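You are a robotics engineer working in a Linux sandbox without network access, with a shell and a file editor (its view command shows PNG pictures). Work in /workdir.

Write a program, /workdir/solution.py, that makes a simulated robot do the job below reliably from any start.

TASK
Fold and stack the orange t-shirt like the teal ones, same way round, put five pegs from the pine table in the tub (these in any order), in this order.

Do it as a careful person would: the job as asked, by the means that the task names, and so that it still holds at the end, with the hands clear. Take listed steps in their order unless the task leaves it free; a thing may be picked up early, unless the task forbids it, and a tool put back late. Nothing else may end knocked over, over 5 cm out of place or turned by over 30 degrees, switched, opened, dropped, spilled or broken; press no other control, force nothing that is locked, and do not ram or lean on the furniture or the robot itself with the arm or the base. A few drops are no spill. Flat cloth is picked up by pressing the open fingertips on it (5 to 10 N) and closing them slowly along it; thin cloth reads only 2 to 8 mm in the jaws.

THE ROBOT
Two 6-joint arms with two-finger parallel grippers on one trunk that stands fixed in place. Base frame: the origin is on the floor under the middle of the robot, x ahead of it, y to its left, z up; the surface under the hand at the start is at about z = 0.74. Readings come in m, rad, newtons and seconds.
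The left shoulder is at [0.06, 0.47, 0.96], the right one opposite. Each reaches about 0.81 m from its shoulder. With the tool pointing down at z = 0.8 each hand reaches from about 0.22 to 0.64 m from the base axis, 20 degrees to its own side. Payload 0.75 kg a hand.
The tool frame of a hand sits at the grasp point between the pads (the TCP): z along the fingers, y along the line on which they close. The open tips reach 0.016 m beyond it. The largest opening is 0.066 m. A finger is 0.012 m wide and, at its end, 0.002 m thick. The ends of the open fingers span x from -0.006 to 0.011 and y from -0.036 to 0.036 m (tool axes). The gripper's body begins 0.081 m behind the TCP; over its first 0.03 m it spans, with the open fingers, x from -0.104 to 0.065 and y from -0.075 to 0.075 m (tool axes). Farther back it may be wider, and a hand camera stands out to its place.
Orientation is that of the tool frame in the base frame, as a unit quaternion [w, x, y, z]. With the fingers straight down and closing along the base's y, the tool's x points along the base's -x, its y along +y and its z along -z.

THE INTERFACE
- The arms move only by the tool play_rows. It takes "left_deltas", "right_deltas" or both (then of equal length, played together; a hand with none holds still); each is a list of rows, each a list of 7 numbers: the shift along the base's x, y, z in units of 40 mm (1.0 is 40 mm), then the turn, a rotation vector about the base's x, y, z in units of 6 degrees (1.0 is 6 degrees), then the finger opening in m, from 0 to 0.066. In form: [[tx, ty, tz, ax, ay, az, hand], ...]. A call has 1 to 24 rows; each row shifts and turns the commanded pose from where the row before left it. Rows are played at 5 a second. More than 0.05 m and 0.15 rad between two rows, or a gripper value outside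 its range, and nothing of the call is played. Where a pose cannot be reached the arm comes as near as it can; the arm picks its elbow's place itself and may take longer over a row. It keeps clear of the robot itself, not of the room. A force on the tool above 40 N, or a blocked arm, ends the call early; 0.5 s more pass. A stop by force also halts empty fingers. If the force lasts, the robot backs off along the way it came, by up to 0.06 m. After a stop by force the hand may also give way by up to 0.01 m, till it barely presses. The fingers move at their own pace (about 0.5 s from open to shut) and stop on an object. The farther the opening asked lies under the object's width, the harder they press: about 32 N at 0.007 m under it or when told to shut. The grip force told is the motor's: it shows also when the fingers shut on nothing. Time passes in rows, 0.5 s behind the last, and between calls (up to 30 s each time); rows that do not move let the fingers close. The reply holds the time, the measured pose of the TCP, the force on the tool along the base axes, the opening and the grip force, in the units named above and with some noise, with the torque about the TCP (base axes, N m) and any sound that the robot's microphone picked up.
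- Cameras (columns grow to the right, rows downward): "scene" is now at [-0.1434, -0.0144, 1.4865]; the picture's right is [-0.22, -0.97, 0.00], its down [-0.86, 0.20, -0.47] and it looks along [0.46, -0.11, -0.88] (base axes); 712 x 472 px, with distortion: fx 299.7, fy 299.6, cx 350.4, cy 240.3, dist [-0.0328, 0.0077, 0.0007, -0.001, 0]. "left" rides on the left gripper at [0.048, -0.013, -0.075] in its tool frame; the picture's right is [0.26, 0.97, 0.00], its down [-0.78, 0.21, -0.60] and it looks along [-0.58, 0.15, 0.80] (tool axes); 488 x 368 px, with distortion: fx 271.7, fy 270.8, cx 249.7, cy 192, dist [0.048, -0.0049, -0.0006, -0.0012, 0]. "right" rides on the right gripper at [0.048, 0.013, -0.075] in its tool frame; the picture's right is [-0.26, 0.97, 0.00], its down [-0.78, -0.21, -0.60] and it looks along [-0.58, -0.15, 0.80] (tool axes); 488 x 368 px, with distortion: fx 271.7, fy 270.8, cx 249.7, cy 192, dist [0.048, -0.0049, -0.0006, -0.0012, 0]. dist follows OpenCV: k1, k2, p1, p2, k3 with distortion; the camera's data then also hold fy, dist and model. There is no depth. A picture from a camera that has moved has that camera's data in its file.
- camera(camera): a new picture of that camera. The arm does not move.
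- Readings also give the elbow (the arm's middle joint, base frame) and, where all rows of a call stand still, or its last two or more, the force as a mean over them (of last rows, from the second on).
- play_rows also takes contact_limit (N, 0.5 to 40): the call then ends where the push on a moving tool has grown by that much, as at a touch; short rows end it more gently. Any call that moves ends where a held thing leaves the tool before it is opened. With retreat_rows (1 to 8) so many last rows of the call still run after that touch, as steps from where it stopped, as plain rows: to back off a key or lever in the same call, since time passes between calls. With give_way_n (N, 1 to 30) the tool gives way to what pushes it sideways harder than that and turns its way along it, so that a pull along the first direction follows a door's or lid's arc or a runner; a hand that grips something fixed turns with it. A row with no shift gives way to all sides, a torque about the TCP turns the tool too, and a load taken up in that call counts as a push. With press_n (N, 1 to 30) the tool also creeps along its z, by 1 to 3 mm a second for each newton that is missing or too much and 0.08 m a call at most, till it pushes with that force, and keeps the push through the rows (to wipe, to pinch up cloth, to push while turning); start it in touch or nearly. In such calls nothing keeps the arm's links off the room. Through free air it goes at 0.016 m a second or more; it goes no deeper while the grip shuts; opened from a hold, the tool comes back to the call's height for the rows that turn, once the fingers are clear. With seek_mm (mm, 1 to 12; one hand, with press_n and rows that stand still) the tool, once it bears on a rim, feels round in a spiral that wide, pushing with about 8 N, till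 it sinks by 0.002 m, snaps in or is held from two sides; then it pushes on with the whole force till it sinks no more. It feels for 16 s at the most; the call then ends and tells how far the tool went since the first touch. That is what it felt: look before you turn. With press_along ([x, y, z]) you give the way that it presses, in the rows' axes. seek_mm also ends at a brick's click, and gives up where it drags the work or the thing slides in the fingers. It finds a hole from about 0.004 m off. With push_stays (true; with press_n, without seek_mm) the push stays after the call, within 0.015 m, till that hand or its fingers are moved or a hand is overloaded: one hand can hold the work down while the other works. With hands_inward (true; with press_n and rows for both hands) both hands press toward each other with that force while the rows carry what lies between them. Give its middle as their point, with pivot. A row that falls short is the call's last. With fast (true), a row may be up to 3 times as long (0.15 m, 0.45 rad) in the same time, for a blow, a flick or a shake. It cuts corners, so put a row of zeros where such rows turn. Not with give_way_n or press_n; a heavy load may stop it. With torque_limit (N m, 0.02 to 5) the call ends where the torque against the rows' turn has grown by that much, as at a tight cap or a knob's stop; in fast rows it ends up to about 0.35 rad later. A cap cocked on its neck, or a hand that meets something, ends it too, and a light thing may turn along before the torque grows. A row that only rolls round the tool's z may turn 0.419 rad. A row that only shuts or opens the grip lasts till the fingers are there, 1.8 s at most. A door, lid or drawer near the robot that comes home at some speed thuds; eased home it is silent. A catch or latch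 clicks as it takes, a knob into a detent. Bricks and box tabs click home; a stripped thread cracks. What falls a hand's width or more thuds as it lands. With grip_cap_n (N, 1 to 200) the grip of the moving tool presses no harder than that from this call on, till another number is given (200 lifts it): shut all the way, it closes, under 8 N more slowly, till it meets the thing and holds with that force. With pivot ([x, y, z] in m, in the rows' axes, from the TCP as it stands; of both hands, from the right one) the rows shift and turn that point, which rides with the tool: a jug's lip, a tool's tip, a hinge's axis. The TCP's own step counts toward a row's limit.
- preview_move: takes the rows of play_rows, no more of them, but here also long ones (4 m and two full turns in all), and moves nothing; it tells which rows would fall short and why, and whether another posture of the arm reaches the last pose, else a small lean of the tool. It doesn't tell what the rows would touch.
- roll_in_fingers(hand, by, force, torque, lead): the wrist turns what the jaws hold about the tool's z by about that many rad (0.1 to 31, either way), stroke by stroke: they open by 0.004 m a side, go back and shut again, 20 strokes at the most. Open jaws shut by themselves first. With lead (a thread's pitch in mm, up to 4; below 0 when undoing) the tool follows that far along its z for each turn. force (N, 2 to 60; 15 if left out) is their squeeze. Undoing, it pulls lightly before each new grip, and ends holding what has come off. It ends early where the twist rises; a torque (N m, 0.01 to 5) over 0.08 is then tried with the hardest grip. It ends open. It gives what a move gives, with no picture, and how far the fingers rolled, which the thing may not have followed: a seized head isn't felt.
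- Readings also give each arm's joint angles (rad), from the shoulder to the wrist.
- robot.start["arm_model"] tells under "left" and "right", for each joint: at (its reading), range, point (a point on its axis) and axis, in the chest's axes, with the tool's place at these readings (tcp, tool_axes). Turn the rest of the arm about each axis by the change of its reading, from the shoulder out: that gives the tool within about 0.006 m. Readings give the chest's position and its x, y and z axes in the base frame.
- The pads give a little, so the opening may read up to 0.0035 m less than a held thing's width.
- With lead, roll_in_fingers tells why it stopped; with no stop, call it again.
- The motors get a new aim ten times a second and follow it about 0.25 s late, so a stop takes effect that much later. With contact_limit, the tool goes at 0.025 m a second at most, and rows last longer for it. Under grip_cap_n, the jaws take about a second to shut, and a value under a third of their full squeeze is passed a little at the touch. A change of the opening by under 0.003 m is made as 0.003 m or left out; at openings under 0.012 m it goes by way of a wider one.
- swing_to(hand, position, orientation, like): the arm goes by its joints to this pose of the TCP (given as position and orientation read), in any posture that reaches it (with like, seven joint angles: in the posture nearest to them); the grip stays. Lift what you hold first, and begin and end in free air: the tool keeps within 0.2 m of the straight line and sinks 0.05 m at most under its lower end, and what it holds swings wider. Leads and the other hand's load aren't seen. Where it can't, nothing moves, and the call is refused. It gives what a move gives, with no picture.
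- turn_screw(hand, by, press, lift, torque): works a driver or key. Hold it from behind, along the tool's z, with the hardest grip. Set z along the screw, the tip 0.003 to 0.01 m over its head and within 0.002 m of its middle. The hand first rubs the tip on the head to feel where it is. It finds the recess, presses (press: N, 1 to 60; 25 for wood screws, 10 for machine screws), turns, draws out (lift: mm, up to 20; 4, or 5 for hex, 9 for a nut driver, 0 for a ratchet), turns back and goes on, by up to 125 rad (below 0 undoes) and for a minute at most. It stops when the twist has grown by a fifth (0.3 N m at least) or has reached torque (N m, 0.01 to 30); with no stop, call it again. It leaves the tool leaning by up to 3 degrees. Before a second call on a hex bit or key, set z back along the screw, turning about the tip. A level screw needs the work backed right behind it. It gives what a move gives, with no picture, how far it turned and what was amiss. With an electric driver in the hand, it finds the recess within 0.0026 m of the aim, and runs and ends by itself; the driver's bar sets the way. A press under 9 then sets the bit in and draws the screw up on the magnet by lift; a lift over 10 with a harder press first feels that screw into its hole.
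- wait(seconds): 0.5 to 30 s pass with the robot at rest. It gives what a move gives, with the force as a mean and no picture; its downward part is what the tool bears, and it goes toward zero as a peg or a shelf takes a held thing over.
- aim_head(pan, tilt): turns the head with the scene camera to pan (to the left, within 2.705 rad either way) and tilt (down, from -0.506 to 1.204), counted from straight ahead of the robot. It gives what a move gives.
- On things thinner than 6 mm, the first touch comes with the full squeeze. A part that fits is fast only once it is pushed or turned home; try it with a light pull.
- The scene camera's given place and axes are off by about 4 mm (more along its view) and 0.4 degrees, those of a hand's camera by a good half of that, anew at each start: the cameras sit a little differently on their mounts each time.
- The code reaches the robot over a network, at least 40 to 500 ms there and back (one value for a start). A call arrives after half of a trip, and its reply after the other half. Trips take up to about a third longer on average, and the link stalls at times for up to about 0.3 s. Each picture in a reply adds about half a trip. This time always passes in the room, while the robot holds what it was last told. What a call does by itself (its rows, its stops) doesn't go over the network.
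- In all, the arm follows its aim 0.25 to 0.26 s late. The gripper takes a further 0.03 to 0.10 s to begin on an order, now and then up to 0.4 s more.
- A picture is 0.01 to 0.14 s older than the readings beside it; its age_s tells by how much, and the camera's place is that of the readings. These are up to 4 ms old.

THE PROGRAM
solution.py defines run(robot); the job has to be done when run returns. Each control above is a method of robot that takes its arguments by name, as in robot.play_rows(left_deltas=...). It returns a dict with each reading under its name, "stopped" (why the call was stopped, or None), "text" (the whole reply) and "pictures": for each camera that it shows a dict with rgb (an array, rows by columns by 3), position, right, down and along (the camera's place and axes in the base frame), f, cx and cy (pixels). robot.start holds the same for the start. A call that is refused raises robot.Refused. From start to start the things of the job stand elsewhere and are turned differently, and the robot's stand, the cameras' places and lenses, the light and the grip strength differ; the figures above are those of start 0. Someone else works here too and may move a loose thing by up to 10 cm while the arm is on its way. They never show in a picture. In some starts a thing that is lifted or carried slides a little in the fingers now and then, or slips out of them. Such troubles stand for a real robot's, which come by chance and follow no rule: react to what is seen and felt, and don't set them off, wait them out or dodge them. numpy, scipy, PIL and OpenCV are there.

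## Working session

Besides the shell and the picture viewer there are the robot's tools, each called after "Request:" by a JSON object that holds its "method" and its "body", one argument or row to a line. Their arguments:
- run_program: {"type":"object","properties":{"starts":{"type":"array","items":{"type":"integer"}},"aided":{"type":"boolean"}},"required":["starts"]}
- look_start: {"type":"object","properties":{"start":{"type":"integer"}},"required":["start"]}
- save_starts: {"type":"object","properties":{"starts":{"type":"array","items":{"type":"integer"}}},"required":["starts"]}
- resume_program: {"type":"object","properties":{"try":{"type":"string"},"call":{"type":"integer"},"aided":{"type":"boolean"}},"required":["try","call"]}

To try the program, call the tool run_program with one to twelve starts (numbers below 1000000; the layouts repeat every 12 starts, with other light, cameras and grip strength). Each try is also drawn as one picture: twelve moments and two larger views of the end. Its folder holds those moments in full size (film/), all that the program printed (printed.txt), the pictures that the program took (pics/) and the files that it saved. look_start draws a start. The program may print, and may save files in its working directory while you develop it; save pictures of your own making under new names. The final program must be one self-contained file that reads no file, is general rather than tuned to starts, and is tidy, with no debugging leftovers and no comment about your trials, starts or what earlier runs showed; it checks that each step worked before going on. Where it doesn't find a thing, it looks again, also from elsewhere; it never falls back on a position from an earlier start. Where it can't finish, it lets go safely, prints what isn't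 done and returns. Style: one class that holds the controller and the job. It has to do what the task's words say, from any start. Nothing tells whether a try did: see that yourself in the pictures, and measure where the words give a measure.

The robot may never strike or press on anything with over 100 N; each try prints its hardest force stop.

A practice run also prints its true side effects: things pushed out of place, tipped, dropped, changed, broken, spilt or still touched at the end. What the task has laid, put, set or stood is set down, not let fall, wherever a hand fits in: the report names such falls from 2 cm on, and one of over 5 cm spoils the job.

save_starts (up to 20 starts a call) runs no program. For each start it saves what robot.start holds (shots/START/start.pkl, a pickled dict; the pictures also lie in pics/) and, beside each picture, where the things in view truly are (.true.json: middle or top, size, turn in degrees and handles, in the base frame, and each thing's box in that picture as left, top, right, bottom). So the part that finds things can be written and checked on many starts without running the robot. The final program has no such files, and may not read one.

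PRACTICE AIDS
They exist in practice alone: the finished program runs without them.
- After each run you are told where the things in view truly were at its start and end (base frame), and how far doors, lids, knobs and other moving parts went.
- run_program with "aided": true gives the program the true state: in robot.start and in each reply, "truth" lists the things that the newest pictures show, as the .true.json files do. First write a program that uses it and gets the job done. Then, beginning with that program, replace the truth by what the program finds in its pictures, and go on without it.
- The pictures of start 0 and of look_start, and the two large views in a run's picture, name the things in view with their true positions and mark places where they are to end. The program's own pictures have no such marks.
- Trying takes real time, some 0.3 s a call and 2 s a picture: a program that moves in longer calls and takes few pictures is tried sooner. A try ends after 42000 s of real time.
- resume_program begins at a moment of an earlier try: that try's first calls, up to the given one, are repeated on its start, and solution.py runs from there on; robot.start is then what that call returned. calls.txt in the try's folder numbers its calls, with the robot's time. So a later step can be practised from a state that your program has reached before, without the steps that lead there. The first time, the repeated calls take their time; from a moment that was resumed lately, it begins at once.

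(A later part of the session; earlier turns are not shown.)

```bash
cd /workdir; cat src/b_shirt.py
```

```text
    # ------------------------------------------------------------------ cloth handling

    def pinch(self, grips, force=9):
        """Presses open fingers on the cloth and shuts them. Returns where each hand found its place.

        A grip holds: point, height, facing, lean, width, inward (toward the finger that stays put),
        and outline with its heights (a piece of the cloth's edge to aim by). None if that isn't there.
        """
        def above(grip, rise, offset=0j):
            return (xyz(grip['point'] + offset, grip['height'] + rise), tool(grip['facing'], grip['lean']), grip['width'])

        low = {hand: grip['heights'][1] + 0.02 for hand, grip in grips.items()}
        self.move({hand: [self.aim(hand, g['point'], 0.15, g['facing'], g['width'], g['lean']),
                          above(g, low[hand] + 0.04), above(g, low[hand])] for hand, g in grips.items()})
        offsets = {hand: self.peek(hand, 'orange', g['outline'], g['heights']) for hand, g in grips.items()}
        if None in offsets.values():
            return None
        if max(map(abs, offsets.values())) > 0.004:
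            self.move({hand: [above(g, low[hand] + 0.012, offsets[hand]), above(g, low[hand] - 0.004, offsets[hand])]
                       for hand, g in grips.items()})
        self.press({hand: (g['point'] + offsets[hand], g['height']) for hand, g in grips.items()}, force)
        paths = {}
        for hand, grip in grips.items():
            tip, rotation, width = self.command[hand]
            across = rotation.apply([0, 1, 0])
            across *= np.sign(dot(flat(across), grip['inward'])) * width / 2 * grip['anchor']
            paths[hand] = [(tip + f * across, rotation, width * (1 - f)) for f in (0.2, 0.4, 0.6, 0.8, 1, 1, 1, 1)]
            if not grip['anchor']:
                paths[hand] = [(tip, rotation, 0)]
        self.move(paths)
        return offsets

    def let_go(self, *hands, opening=0.03):
        """Opens the fingers and draws them back along their length."""
        self.move({hand: [self.shifted(hand, opening=opening)] for hand in hands})
        paths = {}
        for hand in hands:
            tip, rotation, _ = self.command[hand]
            paths[hand] = [(tip - rotation.apply([0, 0, 0.06]), rotation, opening)]
        self.move(paths, 0.025)

    def slide(self, start, goal, facing, turn, width, height):
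        """Drags cloth over the table under the pressed fingertips of the right hand."""
        lean = self.lean_for('right', max(start, goal, key=lambda z: abs(z - SHOULDER['right'])), (-0.02, 0.06))
        self.go('right', self.aim('right', start, 0.15, facing, width, lean),
                *[(xyz(start, height + rise), tool(facing, lean), width) for rise in (0.07, 0.035)])
        self.press({'right': (start, height)}, 4)
        self.go('right', (xyz(goal, self.command['right'][0][2] - TABLE), tool(facing * turn, lean), width),
                step=0.015, press_n=4, press_along=[0, 0, -1])
        tip, rotation, _ = self.command['right']
        tip = np.r_[tip[:2], self.measured('right')[0][2] - 4 / self.stiffness('right', goal) - 0.004]
        self.command['right'] = (tip, rotation, width)
        self.go('right', self.lifted('right', 0.07))

    # ------------------------------------------------------------------ the shirt

    def survey(self):
        self.park(*HANDS)
        return self.photo('scene')

    def find(self, view, name, corners, heights, slack=lambda points, normals: [], near=None):
        """Searches the table for an outline, or the neighbourhood of a frame, and fits it there."""
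        if near is None:
            turns, points = np.arange(-48, 49, 6), self.grid(0.52 - 0.15j, 0.36, 0.7, 0.006)
        else:
            middle = place(near, (corners.real.min() + corners.real.max()) / 2)
            turns, points = np.degrees(np.angle(near[1])) + np.arange(-28, 29, 4), self.grid(middle, 0.36, 0.4, 0.006)
        frame, cover = self.search(self.mask(view, name, points, np.mean(heights)), points, corners, np.radians(turns))
        frame, sizes, match = self.fit(view, name, frame, corners, heights, slack)
        return frame, sizes, cover, match

    def find_shirt(self, view, folds, near=None):
        """The frame of the shirt after that many of its folds: hem, left side, right side."""
        left, right = [(FLAT, FLAT), (HALVED, HALVED), (PACKET, HALVED), (PACKET, PACKET)][folds]

        def slack(points, normals):
            crease = (normals.real < -0.99) * (folds > 0)
            sides = [(normals.imag * side > 0.99) * (folds > needed) for side, needed in ((1, 1), (-1, 2))]
            return [crease, crease * points.imag / HALF_WIDTH, *sides]

        return self.find(view, 'orange', both_sides(left, right), (0.003 + 0.002 * folds, 0.004 + 0.004 * folds), slack, near)

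    def find_pile(self, view, near=None):
        return self.find(view, 'teal', both_sides(PACKET), (0.008, 0.034), packet_slack, near)

    def hem_grip(self, frame, hand):
        """A pinch at a corner of the hem, as near to it as the robot's body lets the hand come."""
        V, side = self.V, SIDE[hand]
        facing = frame[1] * -1j * side * np.exp(-1j * side * V['diag'])
        inward = facing * 1j * side
        for up in np.arange(0, 0.05, 0.005):
            point = place(frame, mirror(HEM + up + V['hin'], side)) + inward * V['hw'] / 2
            lean = self.lean_for(hand, point, (-0.015, 0.07), V['hlean'] * facing, along=facing)
            if self.possible(hand, *[(xyz(point - 0.006, h), tool(facing, lean), V['hw']) for h in (0.15, -0.012)]):
                break
        self.note(f'hem {hand} up {up}')
        return dict(point=point, height=0.002, facing=facing, width=V['hw'], inward=inward, anchor=0, lean=lean,
                    heights=(0.003, 0.003), outline=place(frame, half([HEM - 0.07j, HEM, HEM + 0.08], side)))

    def drawn_in(self, frame):
        """Where the shirt has to lie for the left hand to reach its shoulder."""
        origin, direction = frame
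        origin += direction * (self.V['collar'] - place(frame, NECK).real) / direction.real
        while abs(origin + direction * (0.4 + 0.15j) - SHOULDER['left']) > self.V['lr']:
            origin += 0.005j * direction
        return origin, direction

    def fold_hem(self, frame):
        """Both hands take the hem, draw the shirt nearer and lay the hem on the shoulders."""
        V = self.V
        grips = {hand: self.hem_grip(frame, hand) for hand in HANDS}
        offsets = self.pinch(grips)
        if offsets is None or min(map(self.opening, HANDS)) < 0.0008:
            self.let_go(*HANDS)
            return None
        held = {hand: local(frame, grip['point']) for hand, grip in grips.items()}

        def both(frame, u, height, f):
            poses = {}
            for hand, grip in grips.items():
                side = SIDE[hand]
                along = u + (held[hand].real - 0.02) * (1 - 2 * f)
                point = place(frame, along + 1j * (held[hand].imag + side * V['taut']))
                poses[hand] = self.aim(hand, point, height, grip['facing'] * np.exp(1j * side * f * V['yaw']), 0,
                                       grip['lean'] * (1 - f))
            return poses

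        def carry(*stops):
            return self.move({hand: [stop[hand] for stop in stops] for hand in HANDS}, 0.03)

        goal = self.drawn_in(frame)
        back = (V['hx'] - goal[0].real) / goal[1].real
        top = np.interp(V['collar'] - V['hx'], [0.22, 0.25, 0.305, 0.33], [0.28, 0.25, 0.22, 0.2])
        first = {hand: (xyz(flat(self.command[hand][0]), 0.03), self.command[hand][1], 0) for hand in HANDS}
        good = carry(first, both(goal, back + 0.01, 0.11, 0), both(goal, back, top, 0))
        self.settle(*HANDS)
        frame = self.note('top', goal)
        good = good and carry(both(frame, 0.215, 0.19, 0.5), both(frame, 0.29, 0.12, 1), both(frame, 0.34, 0.08, 1))
        self.note('mid', frame)
        good = good and carry(both(frame, V['ue'], 0.026, 1))
        self.settle(*HANDS)
        self.let_go(*HANDS, opening=0.025)
        return frame

    def cuff_grip(self, frame, side):
        V = self.V
        inward = mirror(0.5 - 0.866j, side)
        point = place(frame, mirror(CUFF_LOW + V['at'][side > 0] * (CUFF_HIGH - CUFF_LOW), side) + inward * (V['w'] / 2 + V['in']))
        facing = frame[1] * inward * 1j * side
        return dict(point=point, height=0.002, facing=facing, width=V['w'], inward=frame[1] * inward, anchor=1,
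                    lean=self.lean_for('right', point, (-0.015, 0.06), along=facing), heights=(0.003, 0.003),
                    outline=place(frame, half([ARMPIT, CUFF_LOW, CUFF_HIGH, (CUFF_HIGH + SEAM) / 2], side)))

    def fold_side(self, frame, side):
        """Pinches a cuff and lays that side of the shirt over its back."""
        V = self.V
        grip = self.cuff_grip(frame, side)
        offsets = self.pinch({'right': grip})
        if offsets is None or self.opening('right') < 0.0012:
            self.let_go('right')
            return False
        line = V['line'][side > 0]
        held = local(frame, grip['point'] + offsets['right'] + grip['inward'] * grip['width'] / 2)
        goal = place(frame, np.conj(held) + 2j * side * line + V['du'])
        start, over = flat(self.command['right'][0]), -1j * side * frame[1]
        top, end = V['hf'] * (abs(held.imag) - line), V['end'][side > 0]
        turn = np.angle(frame[1] ** 2 / grip['facing'] ** 2)
        path = [(xyz(start, 0.012), self.command['right'][1], 0)]
        for f in np.linspace(0, 1, 12)[1:]:
            point = start + (goal - start) * (f / 2 + (1 - np.cos(np.pi * f)) / 4)
            height = 0.012 + (end - 0.012) * f + (top - (0.012 + end) / 2) * np.sin(np.pi * f)
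            path.append(self.aim('right', point, height, grip['facing'] * np.exp(1j * turn * f), 0,
                                 grip['lean'] * (1 - f) - over * V['lean'] * f))
        carried = self.go('right', *path, step=0.047)
        self.go('right', self.shifted('right', up=0.7 * np.clip(self.lag('right')[2], -0.012, 0.012), opening=V['ro']))
        sweep = V['sweep'] * over * np.exp(1j * side * V['sdir'])
        facing, height = grip['facing'] * np.exp(1j * turn), self.command['right'][0][2] - TABLE
        self.go('right', self.aim('right', goal + sweep, height + 0.004, facing, V['ro'], -over * V['lean']),
                self.aim('right', goal + 1.1 * sweep, height + 0.045, facing, V['ro'], -over * V['lean']), step=0.025)
        return carried

    def turn_onto_pile(self, frame, sizes, pile):
        """Takes the folded shirt by its left edge and turns it over, like a page, onto the pile."""
        V = self.V
        half_width = HALF_WIDTH + sizes[2]
        right = -1j * frame[1]
        point = place(frame, MIDDLE + V['tu'] + 1j * (half_width - V['tL'] + V['tw'] / 2))
        grip = dict(point=point, height=0.003 + V['tw'] / 2 * np.sin(V['scoop']), facing=frame[1], width=V['tw'], inward=right,
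                    anchor=V['tanchor'], lean=self.lean_for('right', point, (-0.015, 0.08), right * V['scoop'], frame[1]),
                    outline=place(frame, MIDDLE + np.array([-0.08, 0.05]) + 1j * half_width), heights=(0.008, 0.025))
        if self.pinch({'right': grip}, 11) is None:
            return False
        start = flat(self.command['right'][0])
        self.go('right', (xyz(start, 0.015), self.command['right'][1], 0))

        def over_pile(across, height, lean):
            return self.aim('right', place(pile, MIDDLE + V['tu'] + 1j * across), height, pile[1], 0, 1j * pile[1] * lean)

        turning = [self.aim('right', start + right * V['rad'] * (1 - np.cos(a)), 0.015 + V['rad'] * np.sin(a), frame[1], 0,
                            grip['lean'] * np.cos(a)) for a in np.radians([18, 36, 54, 72, 90])]
        if V['path'] == 'low':
            stages = [[self.aim('right', start + right * d, h, frame[1], 0) for d, h in ((0.03, 0.06), (0.06, 0.085), (0.1, 0.1))],
                      [over_pile(0.2, 0.125, 0.3)], [over_pile(0.05, 0.125, V['el'])]]
        elif V['path'] == 'brush':
            stages = [turning, [over_pile(0.2, 0.18, 0.3), over_pile(0.13, 0.2, V['el'])],
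                      [over_pile(0.08, 0.19, V['el']), over_pile(0.03, 0.17, V['el']), over_pile(-0.025, 0.125, V['el'])]]
        else:
            stages = [turning, [self.aim('right', start + right * V['rad'], 0.23, frame[1], 0), over_pile(0.1, 0.23, V['el'])],
                      [over_pile(0.08, 0.21, V['el']), over_pile(0.03, 0.185, V['el']), over_pile(-0.025, 0.135, V['el'])]]
        for stage in stages:
            self.go('right', *stage, step=0.03)
            self.note('carry')
        self.go('right', over_pile(-0.08, 0.066, V['el']), step=0.03)
        self.let_go('right', opening=0.035)
        return True

    def shirt(self):
        self.state = self.robot.aim_head(pan=-0.2, tilt=0.92)
        view = self.survey()
        frame = self.find_shirt(view, 0)[0]
        if self.clear_pegs(view, frame):
            frame = self.find_shirt(self.survey(), 0)[0]
        self.note('start', frame)
        for _ in range(3):
            laid = self.fold_hem(frame)
            view = self.survey()
            if laid:
                break
            frame = self.find_shirt(view, 0)[0]
        else:
            return False
        frame, sizes, _, _ = self.find_shirt(view, 1, laid)
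        self.note('halved', frame)
        for folds, side in ((2, 1), (3, -1)):
            for _ in range(3):
                if self.fold_side(frame, side):
                    break
                frame = self.find_shirt(self.survey(), folds - 1, frame)[0]
            view = self.survey()
            frame, sizes, _, _ = self.find_shirt(view, folds, frame)
            self.note('side' if folds == 2 else 'packet', frame)
        pile = self.find_pile(view)[0]
        self.find_pile(self.watch('right', place(pile, MIDDLE), PILE_TOP, 0.38, pile[1]), pile)
        self.turn_onto_pile(frame, sizes, pile)
        self.find(self.survey(), 'orange', both_sides(PACKET), (0.05, 0.062), packet_slack, pile)
        self.find(self.watch('right', place(pile, MIDDLE), PILE_TOP, 0.38, pile[1]), 'orange', both_sides(PACKET), (0.05, 0.062), packet_slack, pile)
        self.note('end', pile)
```

```bash
cd /workdir; cat src/c_pegs.py src/z_dev.py src/v13.py
```

```text
    # ------------------------------------------------------------------ the pegs

    def find_pegs(self, view, centre=0.52 + 0.1j, half_x=0.36, half_y=0.75, pitch=0.002):
        """The frames of the pegs that the picture shows around a place, the nearest to it first."""
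        points = self.grid(centre, half_x, half_y, pitch)
        mask = (self.mask(view, 'blue', points, PEG_HEIGHT * 0.6) > 0).astype(np.uint8)
        mask = cv2.morphologyEx(mask, cv2.MORPH_CLOSE, np.ones((int(0.006 / pitch),) * 2))
        count, labels = cv2.connectedComponents(mask)
        pegs = []
        for blob in (points[labels == k] for k in range(1, count)):
            if not 0.0004 < len(blob) * pitch ** 2 < 0.007:
                continue
            direction = np.sqrt(unit(((blob - blob.mean()) ** 2).sum()))
            own = local((blob.mean(), direction), blob)
            low, high = np.percentile(own.real, [1, 99])
            if high - low > 0.4 * PEG_LENGTH:
                pegs.append((blob.mean() + direction * (low + high) / 2, direction))
        return sorted(pegs, key=lambda peg: abs(peg[0] - centre))

    def find_tub(self, view, centre=0.52 + 0.1j, half_x=0.36, half_y=0.75):
        points = self.grid(centre, half_x, half_y, 0.005)
        frame, cover = self.search(self.mask(view, 'white', points, TUB_HEIGHT / 2), points, 1.15 * TUB,
                                   np.radians(np.arange(0, 90, 10)), 6)
        frame, _, match = self.fit(view, 'white', frame, TUB, (0.0, TUB_HEIGHT))
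        return frame, cover, match

    def take_peg(self, peg):
        """Picks up the peg at or near this frame with the left hand and lifts it. False if it didn't."""
        def over(height, opening):
            facing = peg[1] * np.sign(dot(peg[1], peg[0] - SHOULDER['left']))
            return xyz(peg[0], height), tool(facing, self.lean_for('left', peg[0], (-0.01, 0.06))), opening

        self.go('left', self.lifted('left', 0.12), over(0.12, OPEN), step=0.045)
        for _ in range(4):
            self.go('left', over(0.075, OPEN), over(0.05, OPEN))
            seen = self.find_pegs(self.photo('left'), peg[0], 0.15, 0.15, 0.001)
            self.note(f'peg {len(seen)} {seen and np.round((seen[0][0] - peg[0]) * 1000)}')
            if not seen:
                return False
            moved, peg = abs(seen[0][0] - peg[0]), seen[0]
            if moved < 0.022:
                break
        tilt = abs(over(0, 0)[1].apply([0, 1, 0])[2])
        opening = 0.05 - 0.02 * tilt
        self.go('left', over(0.055, opening), over(0.032, opening))
        self.press({'left': (peg[0], tilt * opening / 2)}, 2)
        self.go('left', self.shifted('left', up=-0.4 * tilt * opening / 2, opening=0))
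        gripped = self.holds_peg()
        self.go('left', self.shifted('left', up=0.03, opening=0 if gripped else opening), step=0.03)
        self.go('left', self.lifted('left', 0.1))
        return gripped and self.holds_peg()

    def holds_peg(self):
        return self.command['left'][2] == 0 and 0.005 < self.opening('left') < 0.03

    def set_peg(self, point, facing, height):
        """Lowers the peg from above a place till it touches or is nearly down, and lets go."""
        lean = self.lean_for('left', point, (0.0, 0.07))
        self.go('left', *[(xyz(point, h), tool(facing, lean), 0) for h in (0.085, height + 0.028)])
        self.go('left', (xyz(point, height) + self.lag('left'), tool(facing, lean), 0), contact_limit=7)
        self.let_go('left', opening=self.opening('left') + 0.012)

    def clear_pegs(self, view, frame):
        """Sets aside the pegs that lie where the left sleeve will pass. Returns how many."""
        edge = CUFF_HIGH.imag + local(frame, self.drawn_in(frame)[0]).imag + 0.025
        for count in range(8):
            pegs = self.find_pegs(view)
            ends = [local(frame, place(peg, np.array([-0.5, 0.5]) * PEG_LENGTH)) for peg in pegs]
            near = [peg for peg, end in zip(pegs, ends) if ((end.imag < edge) & (end.real < 0.4)).any()]
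            if not near:
                break
            spots = self.grid(0.41 + 0.3j, 0.13, 0.2, 0.01).ravel()
            spots = spots[(local(frame, spots).imag > edge + 0.07) & (abs(spots - SHOULDER['left']) < 0.55)]
            room = np.min([abs(spots - peg[0]) for peg in pegs] + [abs(spots - self.find_tub(view)[0][0]) - 0.07], axis=0)
            spot = spots[np.argmax(np.minimum(room, 0.12) - 0.02 * abs(spots - near[0][0]))]
            if self.take_peg(near[0]):
                self.set_peg(spot, unit(spot - SHOULDER['left']), 0.004)
            view = self.survey()
        return count

    def pegs(self):
        stored = 0
        for _ in range(12):
            view = self.survey()
            tub, cover, match = self.find_tub(view)
            self.note(f'scene tub {tub[0]:.3f} {cover:.2f} {match:.2f}')
            if cover < 0.25 or tub[0].imag < -0.1:
                break
            loose = [peg for peg in self.find_pegs(view) if max(abs(local(tub, peg[0]).real), abs(local(tub, peg[0]).imag)) > 0.065]
            if not loose:
                break
            if not self.take_peg(min(loose, key=lambda peg: abs(peg[0] - SHOULDER['left']))):
                continue
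            outward = tub[1] * 1j ** round(np.angle((tub[0] - SHOULDER['left']) / tub[1]) / (np.pi / 2))
            facing = max(1j * outward, -1j * outward, key=lambda way: dot(way, tub[0] - SHOULDER['left']))
            self.go('left', self.aim('left', tub[0], 0.11, facing, 0), step=0.045)
            near, cover, match = self.find_tub(self.photo('left'), tub[0], 0.2, 0.2)
            self.note(f'tub {np.round((near[0] - tub[0]) * 1000)} {cover:.2f} {match:.2f}')
            if match > 0.3:
                tub = near
            slot = (0.028, 0.004, -0.018, 0.016, -0.006)[min(stored, 4)]
            self.set_peg(tub[0] + outward * slot, facing, 0.012)
            stored += 1

    def run(self):
        self.shirt()
        self.pegs()


import time
LOG = open('log.txt', 'w')
def say(*a): print(*a, file=LOG, flush=True)
def cz(z, k=3): return f'({z.real:.{k}f},{z.imag:.{k}f})'
def cf(f): return f'{cz(f[0])}@{np.degrees(np.angle(f[1])):.1f}'
class Spy:
    def __init__(s, robot): s.robot, s.start, s.Refused, s.n, s.truth, s.files = robot, robot.start, robot.Refused, 0, {}, {}
    def __getattr__(s, name):
        def call(*a, **k):
            if name != 'preview_move': s.n += 1
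            r = getattr(s.robot, name)(*a, **k)
            for t in r.get('truth') or []:
                s.truth[t['name'] + ('2' if t['name'].startswith('folded') and t['centre'][2] > 0.76 else '')] = t
            return r
        return call
class Dev(Job):
    V = {}
    def move(s, paths, step=0.04, **o):
        import sys
        ok = super().move(paths, step, **o); f = sys._getframe(1)
        while f.f_code.co_name in ('go', 'carry', '<lambda>'): f = f.f_back
        for h in paths:
            r = s.state; z = s.measured(h)[1].apply([0, 0, 1])
            say(f"{f.f_code.co_name:9.9s} #{s.robot.n} t={r['time_s']:.0f} {h[0]} tip={np.round(s.measured(h)[0]-[0,0,TABLE],3).tolist()} lag={np.round(s.lag(h)*1e3).astype(int).tolist()} L={np.degrees(np.arccos(-z[2])):.0f} F={np.round(r[h+'_contact_force']).astype(int).tolist()} o={r[h+'_opening']*1e3:.1f} g={r[h+'_gripper_force']:.0f} {r['stopped'] or ''}".replace(', ', ','))
        for l in s.state['text'].split('\n'):
            if 'short' in l or 'sound' in l or 'heard' in l: say('   !!', l[:200])
        return ok
    def peek(s, hand, name, *a, **k):
        e = super().peek(hand, name, *a, **k); say('   PEEK', f'#{s.robot.n}', hand, name, None if e is None else cz(e * 1e3, 1)); return e
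    def find(s, view, name, *a, **k):
        r = super().find(view, name, *a, **k); say('   FIND', f'#{s.robot.n}', view['camera'], name, cf(r[0]), 'mid', cz(place(r[0], MIDDLE)), np.round(r[1] * 1e3).tolist(), round(r[2], 2), round(r[3], 2)); return r
    def note(s, tag, frame=None, *more):
        if tag == 'carry': s.photo('left'); return
        if frame is None: say('   NOTE', f'#{s.robot.n}', tag); return
        if tag in ('top', 'mid'):
            say('   SNAP', tag, s.robot.n + 1, cf(frame))
            for c in ('scene', 'left', 'right'): s.photo(c)
        t = s.robot.truth.get('orange t-shirt')
        uv = lambda p: cz(local(frame, complex(*p[:2])))[:-1] + f',{p[2]-TABLE:.3f})'
        if t: say('   SHIRT', tag, 'own', *map(uv, t['own_corners']), 'neck', uv(t['neck']), f"top {t['top_z']-TABLE:.3f} mid", uv(t['centre']))
        if tag == 'top':
            if not t: return frame
            c = [complex(*p[:2]) for p in t['own_corners']]; d = unit(c[2] - c[3]) * -1j
            return complex(*t['neck'][:2]) - d * 0.437, d
        if tag == 'end':
            if t: say('   CORNERS', *map(uv, t['corners']))
            for k, t in s.robot.truth.items():
                if k.startswith('folded'): say('   PILE', t['centre'], t['yaw'] + 90)
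        if tag in ('halved', 'packet'):
            say('   SNAP', tag, s.robot.n + 2, cf(frame))
            s.watch('right', place(frame, MIDDLE), 0.01, 0.44 if tag == 'halved' else 0.36, frame[1])
        if tag == 'packet': s.go('left', s.aim('left', 0.40 + 0.10j, 0.2, -1j, OPEN, -0.6j))
def run(robot):
    n = START.get(tuple(robot.start['right_position']))
    job = Dev(Spy(robot)); job.V = variant(n); say(n, job.V); job.V = {**BASE, **job.V}
    job.run() if hasattr(job, 'run') and not job.V.get('only') else getattr(job, job.V.get('only', 'shirt'))()
D = np.radians
BASE = {'w': 0.036, 'in': 0.003, **dict(at=(0.8, 0.65), line=(0.088, 0.1), du=0.004, hf=0.6, end=(0.038, 0.032), lean=D(35), ro=0.012, sweep=0.045, sdir=0.3,
        diag=D(45), hw=0.036, hin=0.007-0.007j, hlean=D(15), taut=0.0, yaw=D(70), collar=0.48, hx=0.19, ue=0.39, lr=0.66,
        tu=0.003, tL=0.04, tw=0.055, scoop=D(8), tanchor=1, rad=0.145, el=D(35), path='brush')}
STARTS = [0, 1, 2, 3, 4, 5, 7, 8, 9, 10, 11, 6]
def variant(n):
    k = STARTS.index(n); V = {}
    V.update([{}, dict(diag=D(15), hin=0.004-0.008j, yaw=D(30)), dict(yaw=0, hw=0.042), dict(diag=D(25), hin=0.004-0.008j, yaw=D(60), taut=0.006)][k % 4])
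    V.update([dict(path='brush'), dict(path='low'), dict(path='land')][k % 3])
    V.update([{}, dict(tL=0.05, tw=0.064)][k // 6])
    return V
```

```bash
cd /workdir; ls runs | tail -14; ls runs/013_start7; cat runs/013_start7/log.txt | cut -c1-190 | head -150; cat dry.py lib.py mont.py snaps.py
```

```text
012_start8
012_start9
013_start0
013_start1
013_start10
013_start11
013_start2
013_start3
013_start4
013_start5
013_start6
013_start7
013_start8
013_start9
calls.txt
film.png
log.txt
printed.txt
solution.py
7 {'yaw': 0, 'hw': 0.042, 'path': 'brush', 'tL': 0.05, 'tw': 0.064}
park      #2 t=4 l tip=[0.263,0.479,0.284] lag=[-3,1,-4] L=0 F=[11,0,4] o=66.1 g=0 
park      #2 t=4 r tip=[0.263,-0.477,0.287] lag=[-3,-3,-7] L=1 F=[11,-1,5] o=66.1 g=0 
   FIND #3 scene orange (0.215,-0.302)@9.0 mid (0.548,-0.250) [0.0, 0.0, 0.0, 0.0] 0.88 0.8
take_peg  #4 t=8 l tip=[0.533,0.031,0.115] lag=[3,-3,5] L=17 F=[-23,22,-1] o=66.1 g=0 
take_peg  #5 t=9 l tip=[0.535,0.029,0.052] lag=[1,-1,-2] L=18 F=[7,-4,4] o=66.1 g=0 
   NOTE #6 peg 1 (-0+6j)
take_peg  #7 t=10 l tip=[0.532,0.033,0.033] lag=[3,1,-1] L=16 F=[2,-3,5] o=46.1 g=0 
press     #8 t=11 l tip=[0.533,0.034,0.007] lag=[5,0,-6] L=16 F=[-8,7,13] o=46.3 g=1 
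take_peg  #9 t=12 l tip=[0.536,0.035,0.006] lag=[2,0,-6] L=17 F=[-3,2,9] o=16.7 g=32 
take_peg  #10 t=13 l tip=[0.531,0.04,0.006] lag=[7,-6,24] L=15 F=[10,-8,-6] o=16.7 g=32 
take_peg  #11 t=14 l tip=[0.527,0.044,0.075] lag=[4,-3,25] L=14 F=[17,-17,-5] o=16.7 g=32 
set_peg   #12 t=16 l tip=[0.449,0.159,0.037] lag=[1,1,-5] L=1 F=[4,-4,5] o=16.4 g=32 
set_peg   #13 t=18 l tip=[0.449,0.159,0.004] lag=[2,2,-5] L=1 F=[-1,0,8] o=16.4 g=32 
let_go    #14 t=19 l tip=[0.45,0.159,0.002] lag=[2,2,-3] L=1 F=[5,-4,5] o=28.4 g=0 
let_go    #15 t=20 l tip=[0.441,0.166,0.04] lag=[10,-5,19] L=2 F=[-2,3,-8] o=28.4 g=0 
park      #16 t=23 l tip=[0.264,0.478,0.284] lag=[-4,2,-4] L=1 F=[10,0,5] o=66.1 g=0 
park      #16 t=23 r tip=[0.263,-0.479,0.287] lag=[-3,-1,-7] L=1 F=[11,0,5] o=66.1 g=0 
take_peg  #18 t=26 l tip=[0.398,0.051,0.12] lag=[2,-5,0] L=1 F=[-15,19,-3] o=66.1 g=0 
take_peg  #19 t=27 l tip=[0.401,0.047,0.056] lag=[-1,-1,-6] L=1 F=[4,-5,5] o=66.1 g=0 
   NOTE #20 peg 1 (3+1j)
take_peg  #21 t=28 l tip=[0.401,0.046,0.037] lag=[1,1,-5] L=1 F=[4,-6,4] o=50.0 g=0 
press     #22 t=30 l tip=[0.402,0.047,0.002] lag=[2,0,-9] L=1 F=[3,-5,11] o=50.2 g=1 
take_peg  #23 t=31 l tip=[0.397,0.046,0.002] lag=[6,1,-8] L=2 F=[-2,-1,14] o=16.2 g=32 
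take_peg  #24 t=32 l tip=[0.395,0.055,0.003] lag=[9,-7,20] L=3 F=[-3,4,-7] o=16.0 g=32 
take_peg  #25 t=32 l tip=[0.398,0.052,0.076] lag=[6,-5,24] L=3 F=[-3,2,-8] o=16.0 g=32 
set_peg   #26 t=35 l tip=[0.38,0.259,0.038] lag=[0,1,-6] L=1 F=[0,-1,6] o=16.0 g=32 
set_peg   #27 t=37 l tip=[0.381,0.259,0.003] lag=[-1,2,-5] L=1 F=[4,-3,5] o=16.0 g=32 
let_go    #28 t=38 l tip=[0.38,0.26,0.002] lag=[-1,1,-4] L=1 F=[-2,1,5] o=28.1 g=0 
let_go    #29 t=39 l tip=[0.372,0.266,0.047] lag=[8,-5,10] L=2 F=[-2,0,-9] o=28.1 g=0 
park      #30 t=42 l tip=[0.261,0.478,0.279] lag=[-1,2,1] L=1 F=[0,-1,-9] o=66.1 g=0 
park      #30 t=42 r tip=[0.263,-0.479,0.287] lag=[-3,-1,-7] L=1 F=[11,1,4] o=66.1 g=0 
take_peg  #32 t=46 l tip=[0.281,-0.038,0.119] lag=[-1,-6,1] L=2 F=[-11,24,-3] o=66.1 g=0 
take_peg  #33 t=47 l tip=[0.282,-0.041,0.053] lag=[-2,-3,-3] L=1 F=[2,-6,6] o=66.1 g=0 
   NOTE #34 peg 1 (-4-6j)
take_peg  #35 t=48 l tip=[0.277,-0.045,0.035] lag=[-1,-5,-3] L=2 F=[-2,7,5] o=50.0 g=0 
press     #36 t=49 l tip=[0.278,-0.048,0.003] lag=[-3,-6,-8] L=1 F=[-12,31,13] o=49.0 g=0 
take_peg  #37 t=51 l tip=[0.277,-0.05,0.003] lag=[-2,-4,-8] L=1 F=[-4,9,11] o=15.5 g=32 
take_peg  #38 t=52 l tip=[0.274,-0.043,0.004] lag=[1,-12,21] L=3 F=[0,2,-7] o=15.5 g=32 
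take_peg  #39 t=53 l tip=[0.275,-0.045,0.076] lag=[0,-10,24] L=3 F=[0,5,-7] o=15.5 g=32 
set_peg   #40 t=56 l tip=[0.282,0.33,0.041] lag=[-2,0,-9] L=1 F=[2,-3,7] o=15.5 g=32 
set_peg   #41 t=58 l tip=[0.28,0.33,0.003] lag=[-3,0,-8] L=1 F=[4,-2,7] o=15.5 g=32 
let_go    #42 t=59 l tip=[0.28,0.33,0.002] lag=[-3,-1,-7] L=1 F=[4,-2,7] o=27.4 g=0 
let_go    #43 t=60 l tip=[0.271,0.334,0.053] lag=[6,-4,2] L=1 F=[-2,1,-11] o=27.4 g=0 
park      #44 t=62 l tip=[0.261,0.476,0.279] lag=[-1,4,1] L=1 F=[1,-1,-8] o=66.1 g=0 
park      #44 t=62 r tip=[0.262,-0.479,0.287] lag=[-2,-1,-7] L=1 F=[11,1,5] o=66.1 g=0 
park      #46 t=63 l tip=[0.261,0.477,0.281] lag=[-1,3,-1] L=1 F=[1,-2,-9] o=66.1 g=0 
park      #46 t=63 r tip=[0.262,-0.479,0.287] lag=[-2,-1,-7] L=1 F=[10,1,5] o=66.1 g=0 
   FIND #47 scene orange (0.215,-0.302)@9.0 mid (0.548,-0.250) [0.0, 0.0, 0.0, 0.0] 0.88 0.79
   SHIRT start own (0.012,-0.168,0.002) (0.012,0.165,0.002) (0.359,0.251,0.003) (0.359,-0.254,0.003) neck (0.447,-0.001,0.002) top 0.009 mid (0.244,-0.001,0.002)
   NOTE #47 hem left up 0.01
   NOTE #47 hem right up 0.0
pinch     #48 t=68 l tip=[0.226,-0.152,0.027] lag=[-2,-3,-2] L=33 F=[1,-2,4] o=41.9 g=0 
pinch     #48 t=68 r tip=[0.258,-0.442,0.035] lag=[0,0,-10] L=16 F=[3,0,7] o=41.9 g=0 
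   PEEK #49 left orange (5.7,-3.1)
   PEEK #50 right orange (15.1,4.1)
pinch     #51 t=70 l tip=[0.226,-0.152,0.018] lag=[3,-6,3] L=33 F=[-13,26,5] o=41.9 g=0 
pinch     #51 t=70 r tip=[0.268,-0.44,0.03] lag=[6,2,-9] L=17 F=[-10,0,6] o=41.9 g=0 
press     #52 t=71 l tip=[0.231,-0.166,0.014] lag=[1,3,-18] L=35 F=[-12,24,16] o=41.6 g=0 
press     #52 t=71 r tip=[0.274,-0.437,0.006] lag=[4,2,-16] L=16 F=[-16,-4,37] o=40.9 g=0 
press     #53 t=72 r tip=[0.274,-0.437,0.006] lag=[4,2,-12] L=16 F=[-12,-4,22] o=40.9 g=0 
press     #54 t=72 r tip=[0.274,-0.437,0.006] lag=[4,2,-9] L=16 F=[-7,-2,12] o=41.6 g=0 
pinch     #55 t=78 l tip=[0.235,-0.167,0.015] lag=[-3,5,-19] L=35 F=[3,-7,12] o=4.0 g=3 
pinch     #55 t=78 r tip=[0.275,-0.437,0.006] lag=[3,2,-9] L=16 F=[-5,-2,3] o=0.0 g=25 
let_go    #56 t=79 l tip=[0.232,-0.167,0.014] lag=[0,5,-18] L=35 F=[-7,14,12] o=29.9 g=0 
let_go    #56 t=79 r tip=[0.275,-0.438,0.006] lag=[3,2,-9] L=16 F=[-5,-1,4] o=29.7 g=0 
let_go    #57 t=80 l tip=[0.248,-0.129,0.021] lag=[4,-7,25] L=33 F=[13,-27,-9] o=30.1 g=0 
let_go    #57 t=80 r tip=[0.281,-0.445,0.055] lag=[10,0,0] L=17 F=[-2,1,-11] o=30.1 g=0 
park      #58 t=85 l tip=[0.258,0.477,0.279] lag=[2,3,1] L=1 F=[1,-2,-10] o=66.1 g=0 
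park      #58 t=85 r tip=[0.259,-0.481,0.28] lag=[1,1,0] L=1 F=[2,-1,-9] o=66.1 g=0 
   FIND #59 scene orange (0.200,-0.294)@6.4 mid (0.535,-0.256) [0.0, 0.0, 0.0, 0.0] 0.87 0.7
   NOTE #59 hem left up 0.02
   NOTE #59 hem right up 0.0
pinch     #60 t=91 l tip=[0.228,-0.142,0.029] lag=[-2,-3,-4] L=30 F=[1,0,5] o=41.9 g=0 
pinch     #60 t=91 r tip=[0.239,-0.436,0.036] lag=[-1,1,-11] L=16 F=[4,0,8] o=41.9 g=0 
   PEEK #61 left orange (28.5,-0.9)
   PEEK #62 right orange (17.2,15.8)
pinch     #63 t=92 l tip=[0.252,-0.143,0.019] lag=[2,-4,2] L=30 F=[-16,30,4] o=41.9 g=0 
pinch     #63 t=92 r tip=[0.251,-0.422,0.03] lag=[5,2,-9] L=16 F=[-10,-2,6] o=41.9 g=0 
press     #64 t=94 l tip=[0.253,-0.148,0.014] lag=[0,0,0] L=31 F=[14,-26,0] o=41.8 g=0 stopped in row 3 (right hand): the force on the tool passed its limit at 40 N (the readings are from af
press     #64 t=94 r tip=[0.255,-0.42,0.006] lag=[0,0,0] L=16 F=[1,-3,6] o=41.4 g=0 stopped in row 3 (right hand): the force on the tool passed its limit at 40 N (the readings are from after
   !! left hand out of reach, approached as far as the arm can: row 3 (row 3: joint 2 at its end (1 is at the shoulder); short by 0.011 m and 0.0 rad)
press     #65 t=95 l tip=[0.253,-0.148,0.014] lag=[0,0,-6] L=31 F=[-9,19,6] o=41.8 g=0 
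press     #65 t=95 r tip=[0.255,-0.42,0.006] lag=[0,0,-3] L=16 F=[-4,-2,19] o=41.2 g=0 
press     #66 t=95 l tip=[0.254,-0.15,0.014] lag=[-1,2,-12] L=31 F=[-13,28,9] o=41.9 g=0 
press     #67 t=96 l tip=[0.255,-0.152,0.014] lag=[-2,4,-18] L=32 F=[1,1,9] o=41.9 g=0 
press     #68 t=97 l tip=[0.256,-0.154,0.014] lag=[-2,6,-23] L=32 F=[3,-4,9] o=41.9 g=0 
pinch     #69 t=99 l tip=[0.257,-0.156,0.014] lag=[-4,8,-23] L=33 F=[9,-17,9] o=3.4 g=32 
pinch     #69 t=99 r tip=[0.257,-0.419,0.006] lag=[-2,-1,-2] L=16 F=[-1,0,12] o=2.0 g=29 
fold_hem  #70 t=102 l tip=[0.199,-0.113,0.21] lag=[-3,4,18] L=29 F=[0,2,-9] o=3.4 g=32 
fold_hem  #70 t=102 r tip=[0.207,-0.398,0.223] lag=[1,-1,5] L=16 F=[2,2,-9] o=2.0 g=29 
settle    #71 t=102 l tip=[0.196,-0.11,0.23] lag=[-4,5,17] L=29 F=[-2,1,-9] o=3.4 g=32 
settle    #71 t=102 r tip=[0.208,-0.398,0.229] lag=[1,-2,5] L=16 F=[3,4,-10] o=2.0 g=30 
   SNAP top 72 (0.043,-0.272)@6.4
   SHIRT top own (0.140,-0.159,0.220) (0.166,0.153,0.215) (0.348,0.239,0.002) (0.289,-0.254,0.002) neck (0.409,-0.018,0.002) top 0.241 mid (0.253,-0.001,0.077)
fold_hem  #75 t=105 l tip=[0.332,-0.104,0.093] lag=[2,5,-13] L=14 F=[2,-5,5] o=3.4 g=32 
fold_hem  #75 t=105 r tip=[0.348,-0.387,0.08] lag=[4,-2,0] L=0 F=[-11,0,4] o=2.0 g=29 
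   SNAP mid 76 (0.015,-0.241)@-0.3
   SHIRT mid own (0.329,-0.157,0.072) (0.314,0.149,0.082) (0.347,0.251,0.001) (0.331,-0.244,0.002) neck (0.434,0.002,0.002) top 0.110 mid (0.317,0.008,0.020)
fold_hem  #79 t=107 l tip=[0.379,-0.101,0.034] lag=[5,2,-8] L=18 F=[-13,22,4] o=3.4 g=32 
fold_hem  #79 t=107 r tip=[0.399,-0.387,0.026] lag=[3,-2,0] L=0 F=[-11,1,5] o=2.0 g=30 
settle    #80 t=108 l tip=[0.384,-0.1,0.026] lag=[5,3,-8] L=18 F=[-12,20,4] o=3.4 g=32 
settle    #80 t=108 r tip=[0.403,-0.387,0.026] lag=[2,-3,1] L=0 F=[-13,0,2] o=2.0 g=30 
let_go    #81 t=109 l tip=[0.388,-0.099,0.026] lag=[1,2,-8] L=19 F=[7,-11,3] o=25.6 g=0 
let_go    #81 t=109 r tip=[0.403,-0.387,0.026] lag=[3,-4,1] L=0 F=[4,1,0] o=24.8 g=0 
let_go    #82 t=110 l tip=[0.378,-0.081,0.06] lag=[2,1,15] L=17 F=[15,-27,-5] o=25.6 g=0 
let_go    #82 t=110 r tip=[0.4,-0.391,0.072] lag=[6,1,14] L=2 F=[-2,0,-10] o=24.8 g=0 
park      #83 t=115 l tip=[0.263,0.475,0.289] lag=[-3,5,-9] L=2 F=[1,-2,-9] o=65.5 g=0 
park      #83 t=115 r tip=[0.262,-0.48,0.275] lag=[-2,0,5] L=2 F=[6,1,-3] o=66.1 g=0 
   FIND #84 scene orange (-0.000,-0.221)@-2.8 mid (0.337,-0.237) [-26.0, 2.0, 0.0, 0.0] 0.7 0.81
   SHIRT halved own (0.401,-0.159,0.006) (0.369,0.141,0.010) (0.354,0.246,0.001) (0.358,-0.249,0.001) neck (0.450,-0.001,0.002) top 0.031 mid (0.346,-0.001,0.006)
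   SNAP halved 86 (-0.000,-0.221)@-2.8
watch     #85 t=117 r tip=[0.342,-0.24,0.343] lag=[-2,3,4] L=28 F=[-15,-8,-9] o=66.1 g=0 
pinch     #87 t=120 r tip=[0.337,-0.02,0.026] lag=[-2,3,-1] L=1 F=[2,5,4] o=36.0 g=0 
   PEEK #88 right orange (2.7,-10.3)
pinch     #89 t=121 r tip=[0.336,-0.031,0.013] lag=[1,4,8] L=2 F=[5,8,1] o=36.0 g=0 
press     #90 t=122 r tip=[0.338,-0.028,0.004] lag=[0,4,-2] L=1 F=[-10,-15,10] o=35.8 g=0 
press     #91 t=123 r tip=[0.34,-0.026,0.004] lag=[-1,2,-5] L=1 F=[-10,-16,14] o=35.6 g=0 
pinch     #92 t=125 r tip=[0.344,-0.033,0.003] lag=[2,-7,-4] L=0 F=[8,19,10] o=5.8 g=4 
fold_side #93 t=128 r tip=[0.344,-0.23,0.034] lag=[-4,-1,-2] L=34 F=[2,4,4] o=3.1 g=32 
fold_side #94 t=129 r tip=[0.343,-0.23,0.032] lag=[-2,-1,-2] L=35 F=[0,3,5] o=12.1 g=0 
fold_side #95 t=131 r tip=[0.348,-0.28,0.065] lag=[5,1,11] L=34 F=[2,2,-10] o=12.1 g=0 
park      #96 t=133 l tip=[0.263,0.475,0.289] lag=[-3,5,-9] L=1 F=[1,-1,-8] o=65.5 g=0 
park      #96 t=133 r tip=[0.259,-0.478,0.274] lag=[1,-2,6] L=2 F=[2,1,-9] o=65.9 g=0 
   FIND #97 scene orange (-0.004,-0.219)@-2.3 mid (0.334,-0.233) [-25.0, 5.0, 8.0, 0.0] 0.75 0.89
   SHIRT side own (0.404,-0.163,0.006) (0.378,0.060,0.021) (0.363,-0.011,0.024) (0.360,-0.254,0.002) neck (0.452,-0.004,0.002) top 0.045 mid (0.349,-0.024,0.009)
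pinch     #98 t=135 r tip=[0.329,-0.461,0.031] lag=[-3,0,-6] L=0 F=[3,0,5] o=35.8 g=0 
   PEEK #99 right orange (3.6,-4.5)
pinch     #100 t=136 r tip=[0.327,-0.464,0.024] lag=[2,-1,-3] L=1 F=[-5,1,7] o=35.8 g=0 
press     #101 t=138 r tip=[0.329,-0.465,0.003] lag=[2,-1,-6] L=1 F=[-12,1,22] o=35.5 g=0 
press     #102 t=138 r tip=[0.329,-0.465,0.003] lag=[2,-1,-3] L=1 F=[-10,0,17] o=35.5 g=0 
pinch     #103 t=141 r tip=[0.339,-0.453,0.003] lag=[1,2,-4] L=1 F=[-11,-5,9] o=4.9 g=6 
fold_side #104 t=144 r tip=[0.351,-0.198,0.035] lag=[2,5,3] L=36 F=[-10,-15,4] o=4.7 g=5 
fold_side #105 t=144 r tip=[0.352,-0.197,0.036] lag=[1,4,4] L=36 F=[-10,-15,3] o=11.5 g=0 
fold_side #106 t=146 r tip=[0.367,-0.155,0.066] lag=[2,8,18] L=38 F=[-3,-5,-6] o=11.5 g=0 
park      #107 t=149 l tip=[0.263,0.475,0.289] lag=[-3,5,-9] L=1 F=[2,-2,-8] o=65.5 g=0 
park      #107 t=149 r tip=[0.266,-0.48,0.278] lag=[-6,0,2] L=2 F=[12,1,2] o=65.9 g=0 
   FIND #108 scene orange (-0.007,-0.203)@-5.2 mid (0.329,-0.234) [-27.0, 8.0, 7.0, 5.0] 0.77 0.85
   SHIRT packet own (0.420,-0.038,0.026) (0.379,0.060,0.021) (0.372,-0.012,0.017) (0.378,0.035,0.033) neck (0.455,-0.003,0.002) top 0.046 mid (0.354,0.002,0.014)
   SNAP packet 110 (-0.007,-0.203)@-5.2
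watch     #109 t=151 r tip=[0.331,-0.237,0.266] lag=[0,3,0] L=28 F=[-13,-7,-6] o=65.9 g=0 
note      #111 t=154 l tip=[0.399,0.102,0.21] lag=[1,-2,-10] L=34 F=[-14,9,-3] o=65.5 g=0 
   FIND #111 scene teal (0.019,-0.599)@-8.0 mid (0.354,-0.646) [-7.0, -7.0] 0.9 0.79
watch     #112 t=156 r tip=[0.357,-0.645,0.317] lag=[-1,-2,1] L=29 F=[-16,8,-9] o=65.9 g=0 
   FIND #113 right teal (0.035,-0.604)@-4.1 mid (0.372,-0.628) [-7.0, -6.0] 0.76 0.77
pinch     #114 t=161 r tip=[0.34,-0.153,0.057] lag=[0,2,-4] L=9 F=[3,2,5] o=65.9 g=0 
   PEEK #115 right orange (0.0,0.2)
press     #116 t=162 r tip=[0.34,-0.15,0.006] lag=[0,1,-9] L=9 F=[-4,-6,21] o=64.3 g=0 
pinch     #117 t=164 r tip=[0.337,-0.174,0.005] lag=[-1,-6,-4] L=8 F=[7,14,8] o=8.8 g=32 
turn_onto #118 t=165 r tip=[0.335,-0.18,0.006] lag=[2,0,9] L=9 F=[8,11,-4] o=8.6 g=32 
# dry run against a fake robot: catches code errors and row-limit / reach problems
import sys,pickle,numpy as np,os
from scipy.spatial.transform import Rotation as Rot
src=open('solution.py').read(); os.chdir('/tmp')
class Fake:
    class Refused(Exception): pass
    def __init__(s,n): s.start=pickle.load(open(f'/workdir/shots/{n}/start.pkl','rb')); s.r=dict(s.start); s.rows=0
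    def play_rows(s,**k):
        s.r=dict(s.r)
        for h in ('left','right'):
            rows=k.get(h+'_deltas')
            if rows is None: continue
            assert 1<=len(rows)<=24; s.rows+=len(rows)
            p=np.array(s.r[h+'_position']); q=s.r[h+'_orientation']; R=Rot.from_quat([*q[1:],q[0]])
            for r in rows:
                d=np.array(r[:3])*0.04; a=np.array(r[3:6])*np.radians(6); assert np.linalg.norm(d)<=0.05 and np.linalg.norm(a)<=0.15 and 0<=r[6]<=0.066,r
                p=p+d; R=Rot.from_rotvec(a)*R
                w=p-R.apply([0,0,0.1997])-[0.06,0.47*(1 if h=='left' else -1),0.96]; n=np.linalg.norm(w)
                if n>0.6 or np.arccos(w[2]/n)-np.arccos((0.3059**2+n*n-0.2999**2)/(2*0.3059*n))>1.415: print('   reach',h,p.round(3),n.round(3),sys._getframe(4).f_code.co_name,sys._getframe(5).f_code.co_name)
            q=R.as_quat(); s.r.update({h+'_position':p.tolist(),h+'_orientation':[q[3],*q[:3]],h+'_opening':max(r[6],s.thick),h+'_contact_force':[0,0,14]})
        return s.r
    thick=0.012
    def preview_move(s,**k): return dict(text='every row is in reach')
    def camera(s,camera): return s.start
    def __getattr__(s,n): return lambda **k: s.r
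for n in map(int,sys.argv[1].split(',')):
    g={}; exec(src,g); f=Fake(n)
    g['Job'].peek=lambda *a,**k: 0.002+0j
    g['run'](f); print(n,'rows',f.rows)
import numpy as np, cv2, pickle, json
def project(p, P):
    P=np.asarray(P,float); d=P-np.asarray(p['position'])
    x=d@np.asarray(p['right']); y=d@np.asarray(p['down']); z=d@np.asarray(p['along'])
    z=np.where(z>1e-3,z,np.nan)
    x=x/z;y=y/z
    k1,k2,p1,p2,k3=p['dist']; r=x*x+y*y
    s=1+k1*r+k2*r*r+k3*r**3
    u=x*s+2*p1*x*y+p2*(r+2*x*x); v=y*s+p1*(r+2*y*y)+2*p2*x*y
    return np.stack([p['f']*u+p['cx'],p['fy']*v+p['cy']],-1)
def ortho(p,z=0.742,x0=0.1,x1=0.9,y0=-0.8,y1=0.6,res=0.001):
    xs=np.arange(x1,x0,-res); ys=np.arange(y1,y0,-res)
    X,Y=np.meshgrid(xs,ys,indexing='ij')
    uv=np.nan_to_num(project(p,np.stack([X,Y,np.full_like(X,z)],-1)),nan=-10).astype(np.float32)
    return cv2.remap(p['rgb'],uv[...,0],uv[...,1],cv2.INTER_CUBIC)
def load(path):
    p=json.load(open(path.replace('.png','.json')))
    p['rgb']=cv2.imread(path)[...,::-1].copy()
    return p
def grid(im,x0=0.1,x1=0.9,y0=-0.8,y1=0.6,res=0.001,step=0.1):
    im=im.copy()
    for x in np.arange(np.ceil(x0/step)*step,x1,step):
        r=int(round((x1-x)/res)); cv2.line(im,(0,r),(12,r),(255,255,0),1); cv2.putText(im,f'{x:.2f}',(14,r+4),0,0.4,(255,255,0),1)
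        for y in np.arange(np.ceil(y0/step)*step,y1,step):
            c=int(round((y1-y)/res)); cv2.drawMarker(im,(c,r),(255,255,255),cv2.MARKER_CROSS,5,1)
    for y in np.arange(np.ceil(y0/step)*step,y1,step):
        c=int(round((y1-y)/res)); cv2.putText(im,f'{y:.2f}',(c-15,12),0,0.4,(255,255,0),1)
    return im
def save(n,im): cv2.imwrite(n,im[...,::-1])
def ortho_frame(p,o,u,z=0.742,u0=-0.05,u1=0.5,v0=-0.3,v1=0.3,res=0.001):
    u=np.asarray(u,float); v=np.array([-u[1],u[0]])
    U,V=np.meshgrid(np.arange(u1,u0,-res),np.arange(v1,v0,-res),indexing='ij')
    P=np.stack([o[0]+U*u[0]+V*v[0],o[1]+U*u[1]+V*v[1],np.full_like(U,z)],-1)
    uv=np.nan_to_num(project(p,P),nan=-10).astype(np.float32)
    return cv2.remap(p['rgb'],uv[...,0],uv[...,1],cv2.INTER_CUBIC)
def truth(i,name):
    for c in ('scene','right','left'):
        for t in json.load(open(f'shots/{i}/pics/000_{c}.true.json'))['things']:
            if t['name']==name: return t
import sys,glob,os
from lib import *
# usage: mont.py out mode cols dirs... ; mode: o = ortho scene, l/r = hand cams, s = scene crop
out,mode,cols=sys.argv[1],sys.argv[2],int(sys.argv[3])
x0,x1,y0,y1=[float(x) for x in os.environ.get('BOX','0.15,0.75,-0.75,0.1').split(',')]
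res=float(os.environ.get('RES','0.0018')); Z=float(os.environ.get('Z','0.745'))
ims=[]
for a in sys.argv[4:]:
    d,_,sel=a.partition(':')
    fs=sorted(f for m in mode for f in glob.glob(f"runs/{d}/pics/*_{ {'o':'scene','s':'scene','l':'left','r':'right'}[m]}.png") if '/000_' not in f)
    if sel: fs=eval(f'fs[{sel}]') if ':' in sel else [fs[int(i)] for i in sel.split(',')]
    for f in fs:
        p=load(f)
        if 'scene' in f and 'o' in mode: im=grid(ortho(p,Z,x0,x1,y0,y1,res),x0,x1,y0,y1,res)
        else: im=p['rgb'].copy()
        im=np.clip(255*(im/255.*float(os.environ.get('G','1')))**0.85,0,255).astype(np.uint8)
        cv2.putText(im,d+' '+os.path.basename(f)[:-4],(5,im.shape[0]-6),0,0.45,(0,255,0),1); ims.append(im)
H=max(i.shape[0] for i in ims); W=max(i.shape[1] for i in ims)
ims=[np.pad(i,((0,H-i.shape[0]),(0,W-i.shape[1]),(0,0))) for i in ims]
while len(ims)%cols: ims.append(np.zeros_like(ims[0]))
save(out,np.vstack([np.hstack(ims[i:i+cols]) for i in range(0,len(ims),cols)]))
import sys,glob,os
from lib import *
# snaps.py out prefix starts sel(high right pics index) z du dv res cols
out,pre,starts,sel,z,du,dv,res,cols=sys.argv[1:10]; z,du,dv,res=map(float,(z,du,dv,res)); cols=int(cols)
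cam=os.environ.get('CAM','right'); ims=[]
for st in starts.split(','):
    fs=[f for f in sorted(glob.glob(f'runs/{pre}_start{st}/pics/*_{cam}.png')) if '/000_' not in f and json.load(open(f.replace('.png','.json')))['position'][2]>0.95]
    for i in sel.split(','):
        try: p=load(fs[int(i)])
        except IndexError: ims.append(np.zeros((int(du/res),int(dv/res),3),np.uint8)); continue
        o=ortho(p,z,0.1,0.9,-0.9,0.4,0.004).astype(float)+4; m=(np.log(o[...,0]/o[...,1])>0.42)&(o[...,0]>70)
        n,lab,stt,c=cv2.connectedComponentsWithStats(m.astype(np.uint8))
        if n>1:
            k=1+np.argmax(stt[1:,4]); cx,cy=0.9-(stt[k,1]+stt[k,3]/2)*0.004,0.4-(stt[k,0]+stt[k,2]/2)*0.004
        else: cx,cy=0.4,-0.3
        im=ortho(p,z,cx-du/2,cx+du/2,cy-dv/2,cy+dv/2,res)[:int(du/res),:int(dv/res)]
        g=im.astype(np.float32); g*=190/np.percentile(g[...,0],90); im=np.clip(g,0,255).astype(np.uint8)
        cv2.putText(im,st,(3,14),0,0.5,(0,0,255),2); ims.append(im)
H=max(i.shape[0] for i in ims); W=max(i.shape[1] for i in ims)
ims=[np.pad(i,((0,H+2-i.shape[0]),(0,W+2-i.shape[1]),(0,0))) for i in ims]
while len(ims)%cols: ims.append(np.zeros_like(ims[0]))
save(out,np.vstack([np.hstack(ims[i:i+cols]) for i in range(0,len(ims),cols)]))
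```

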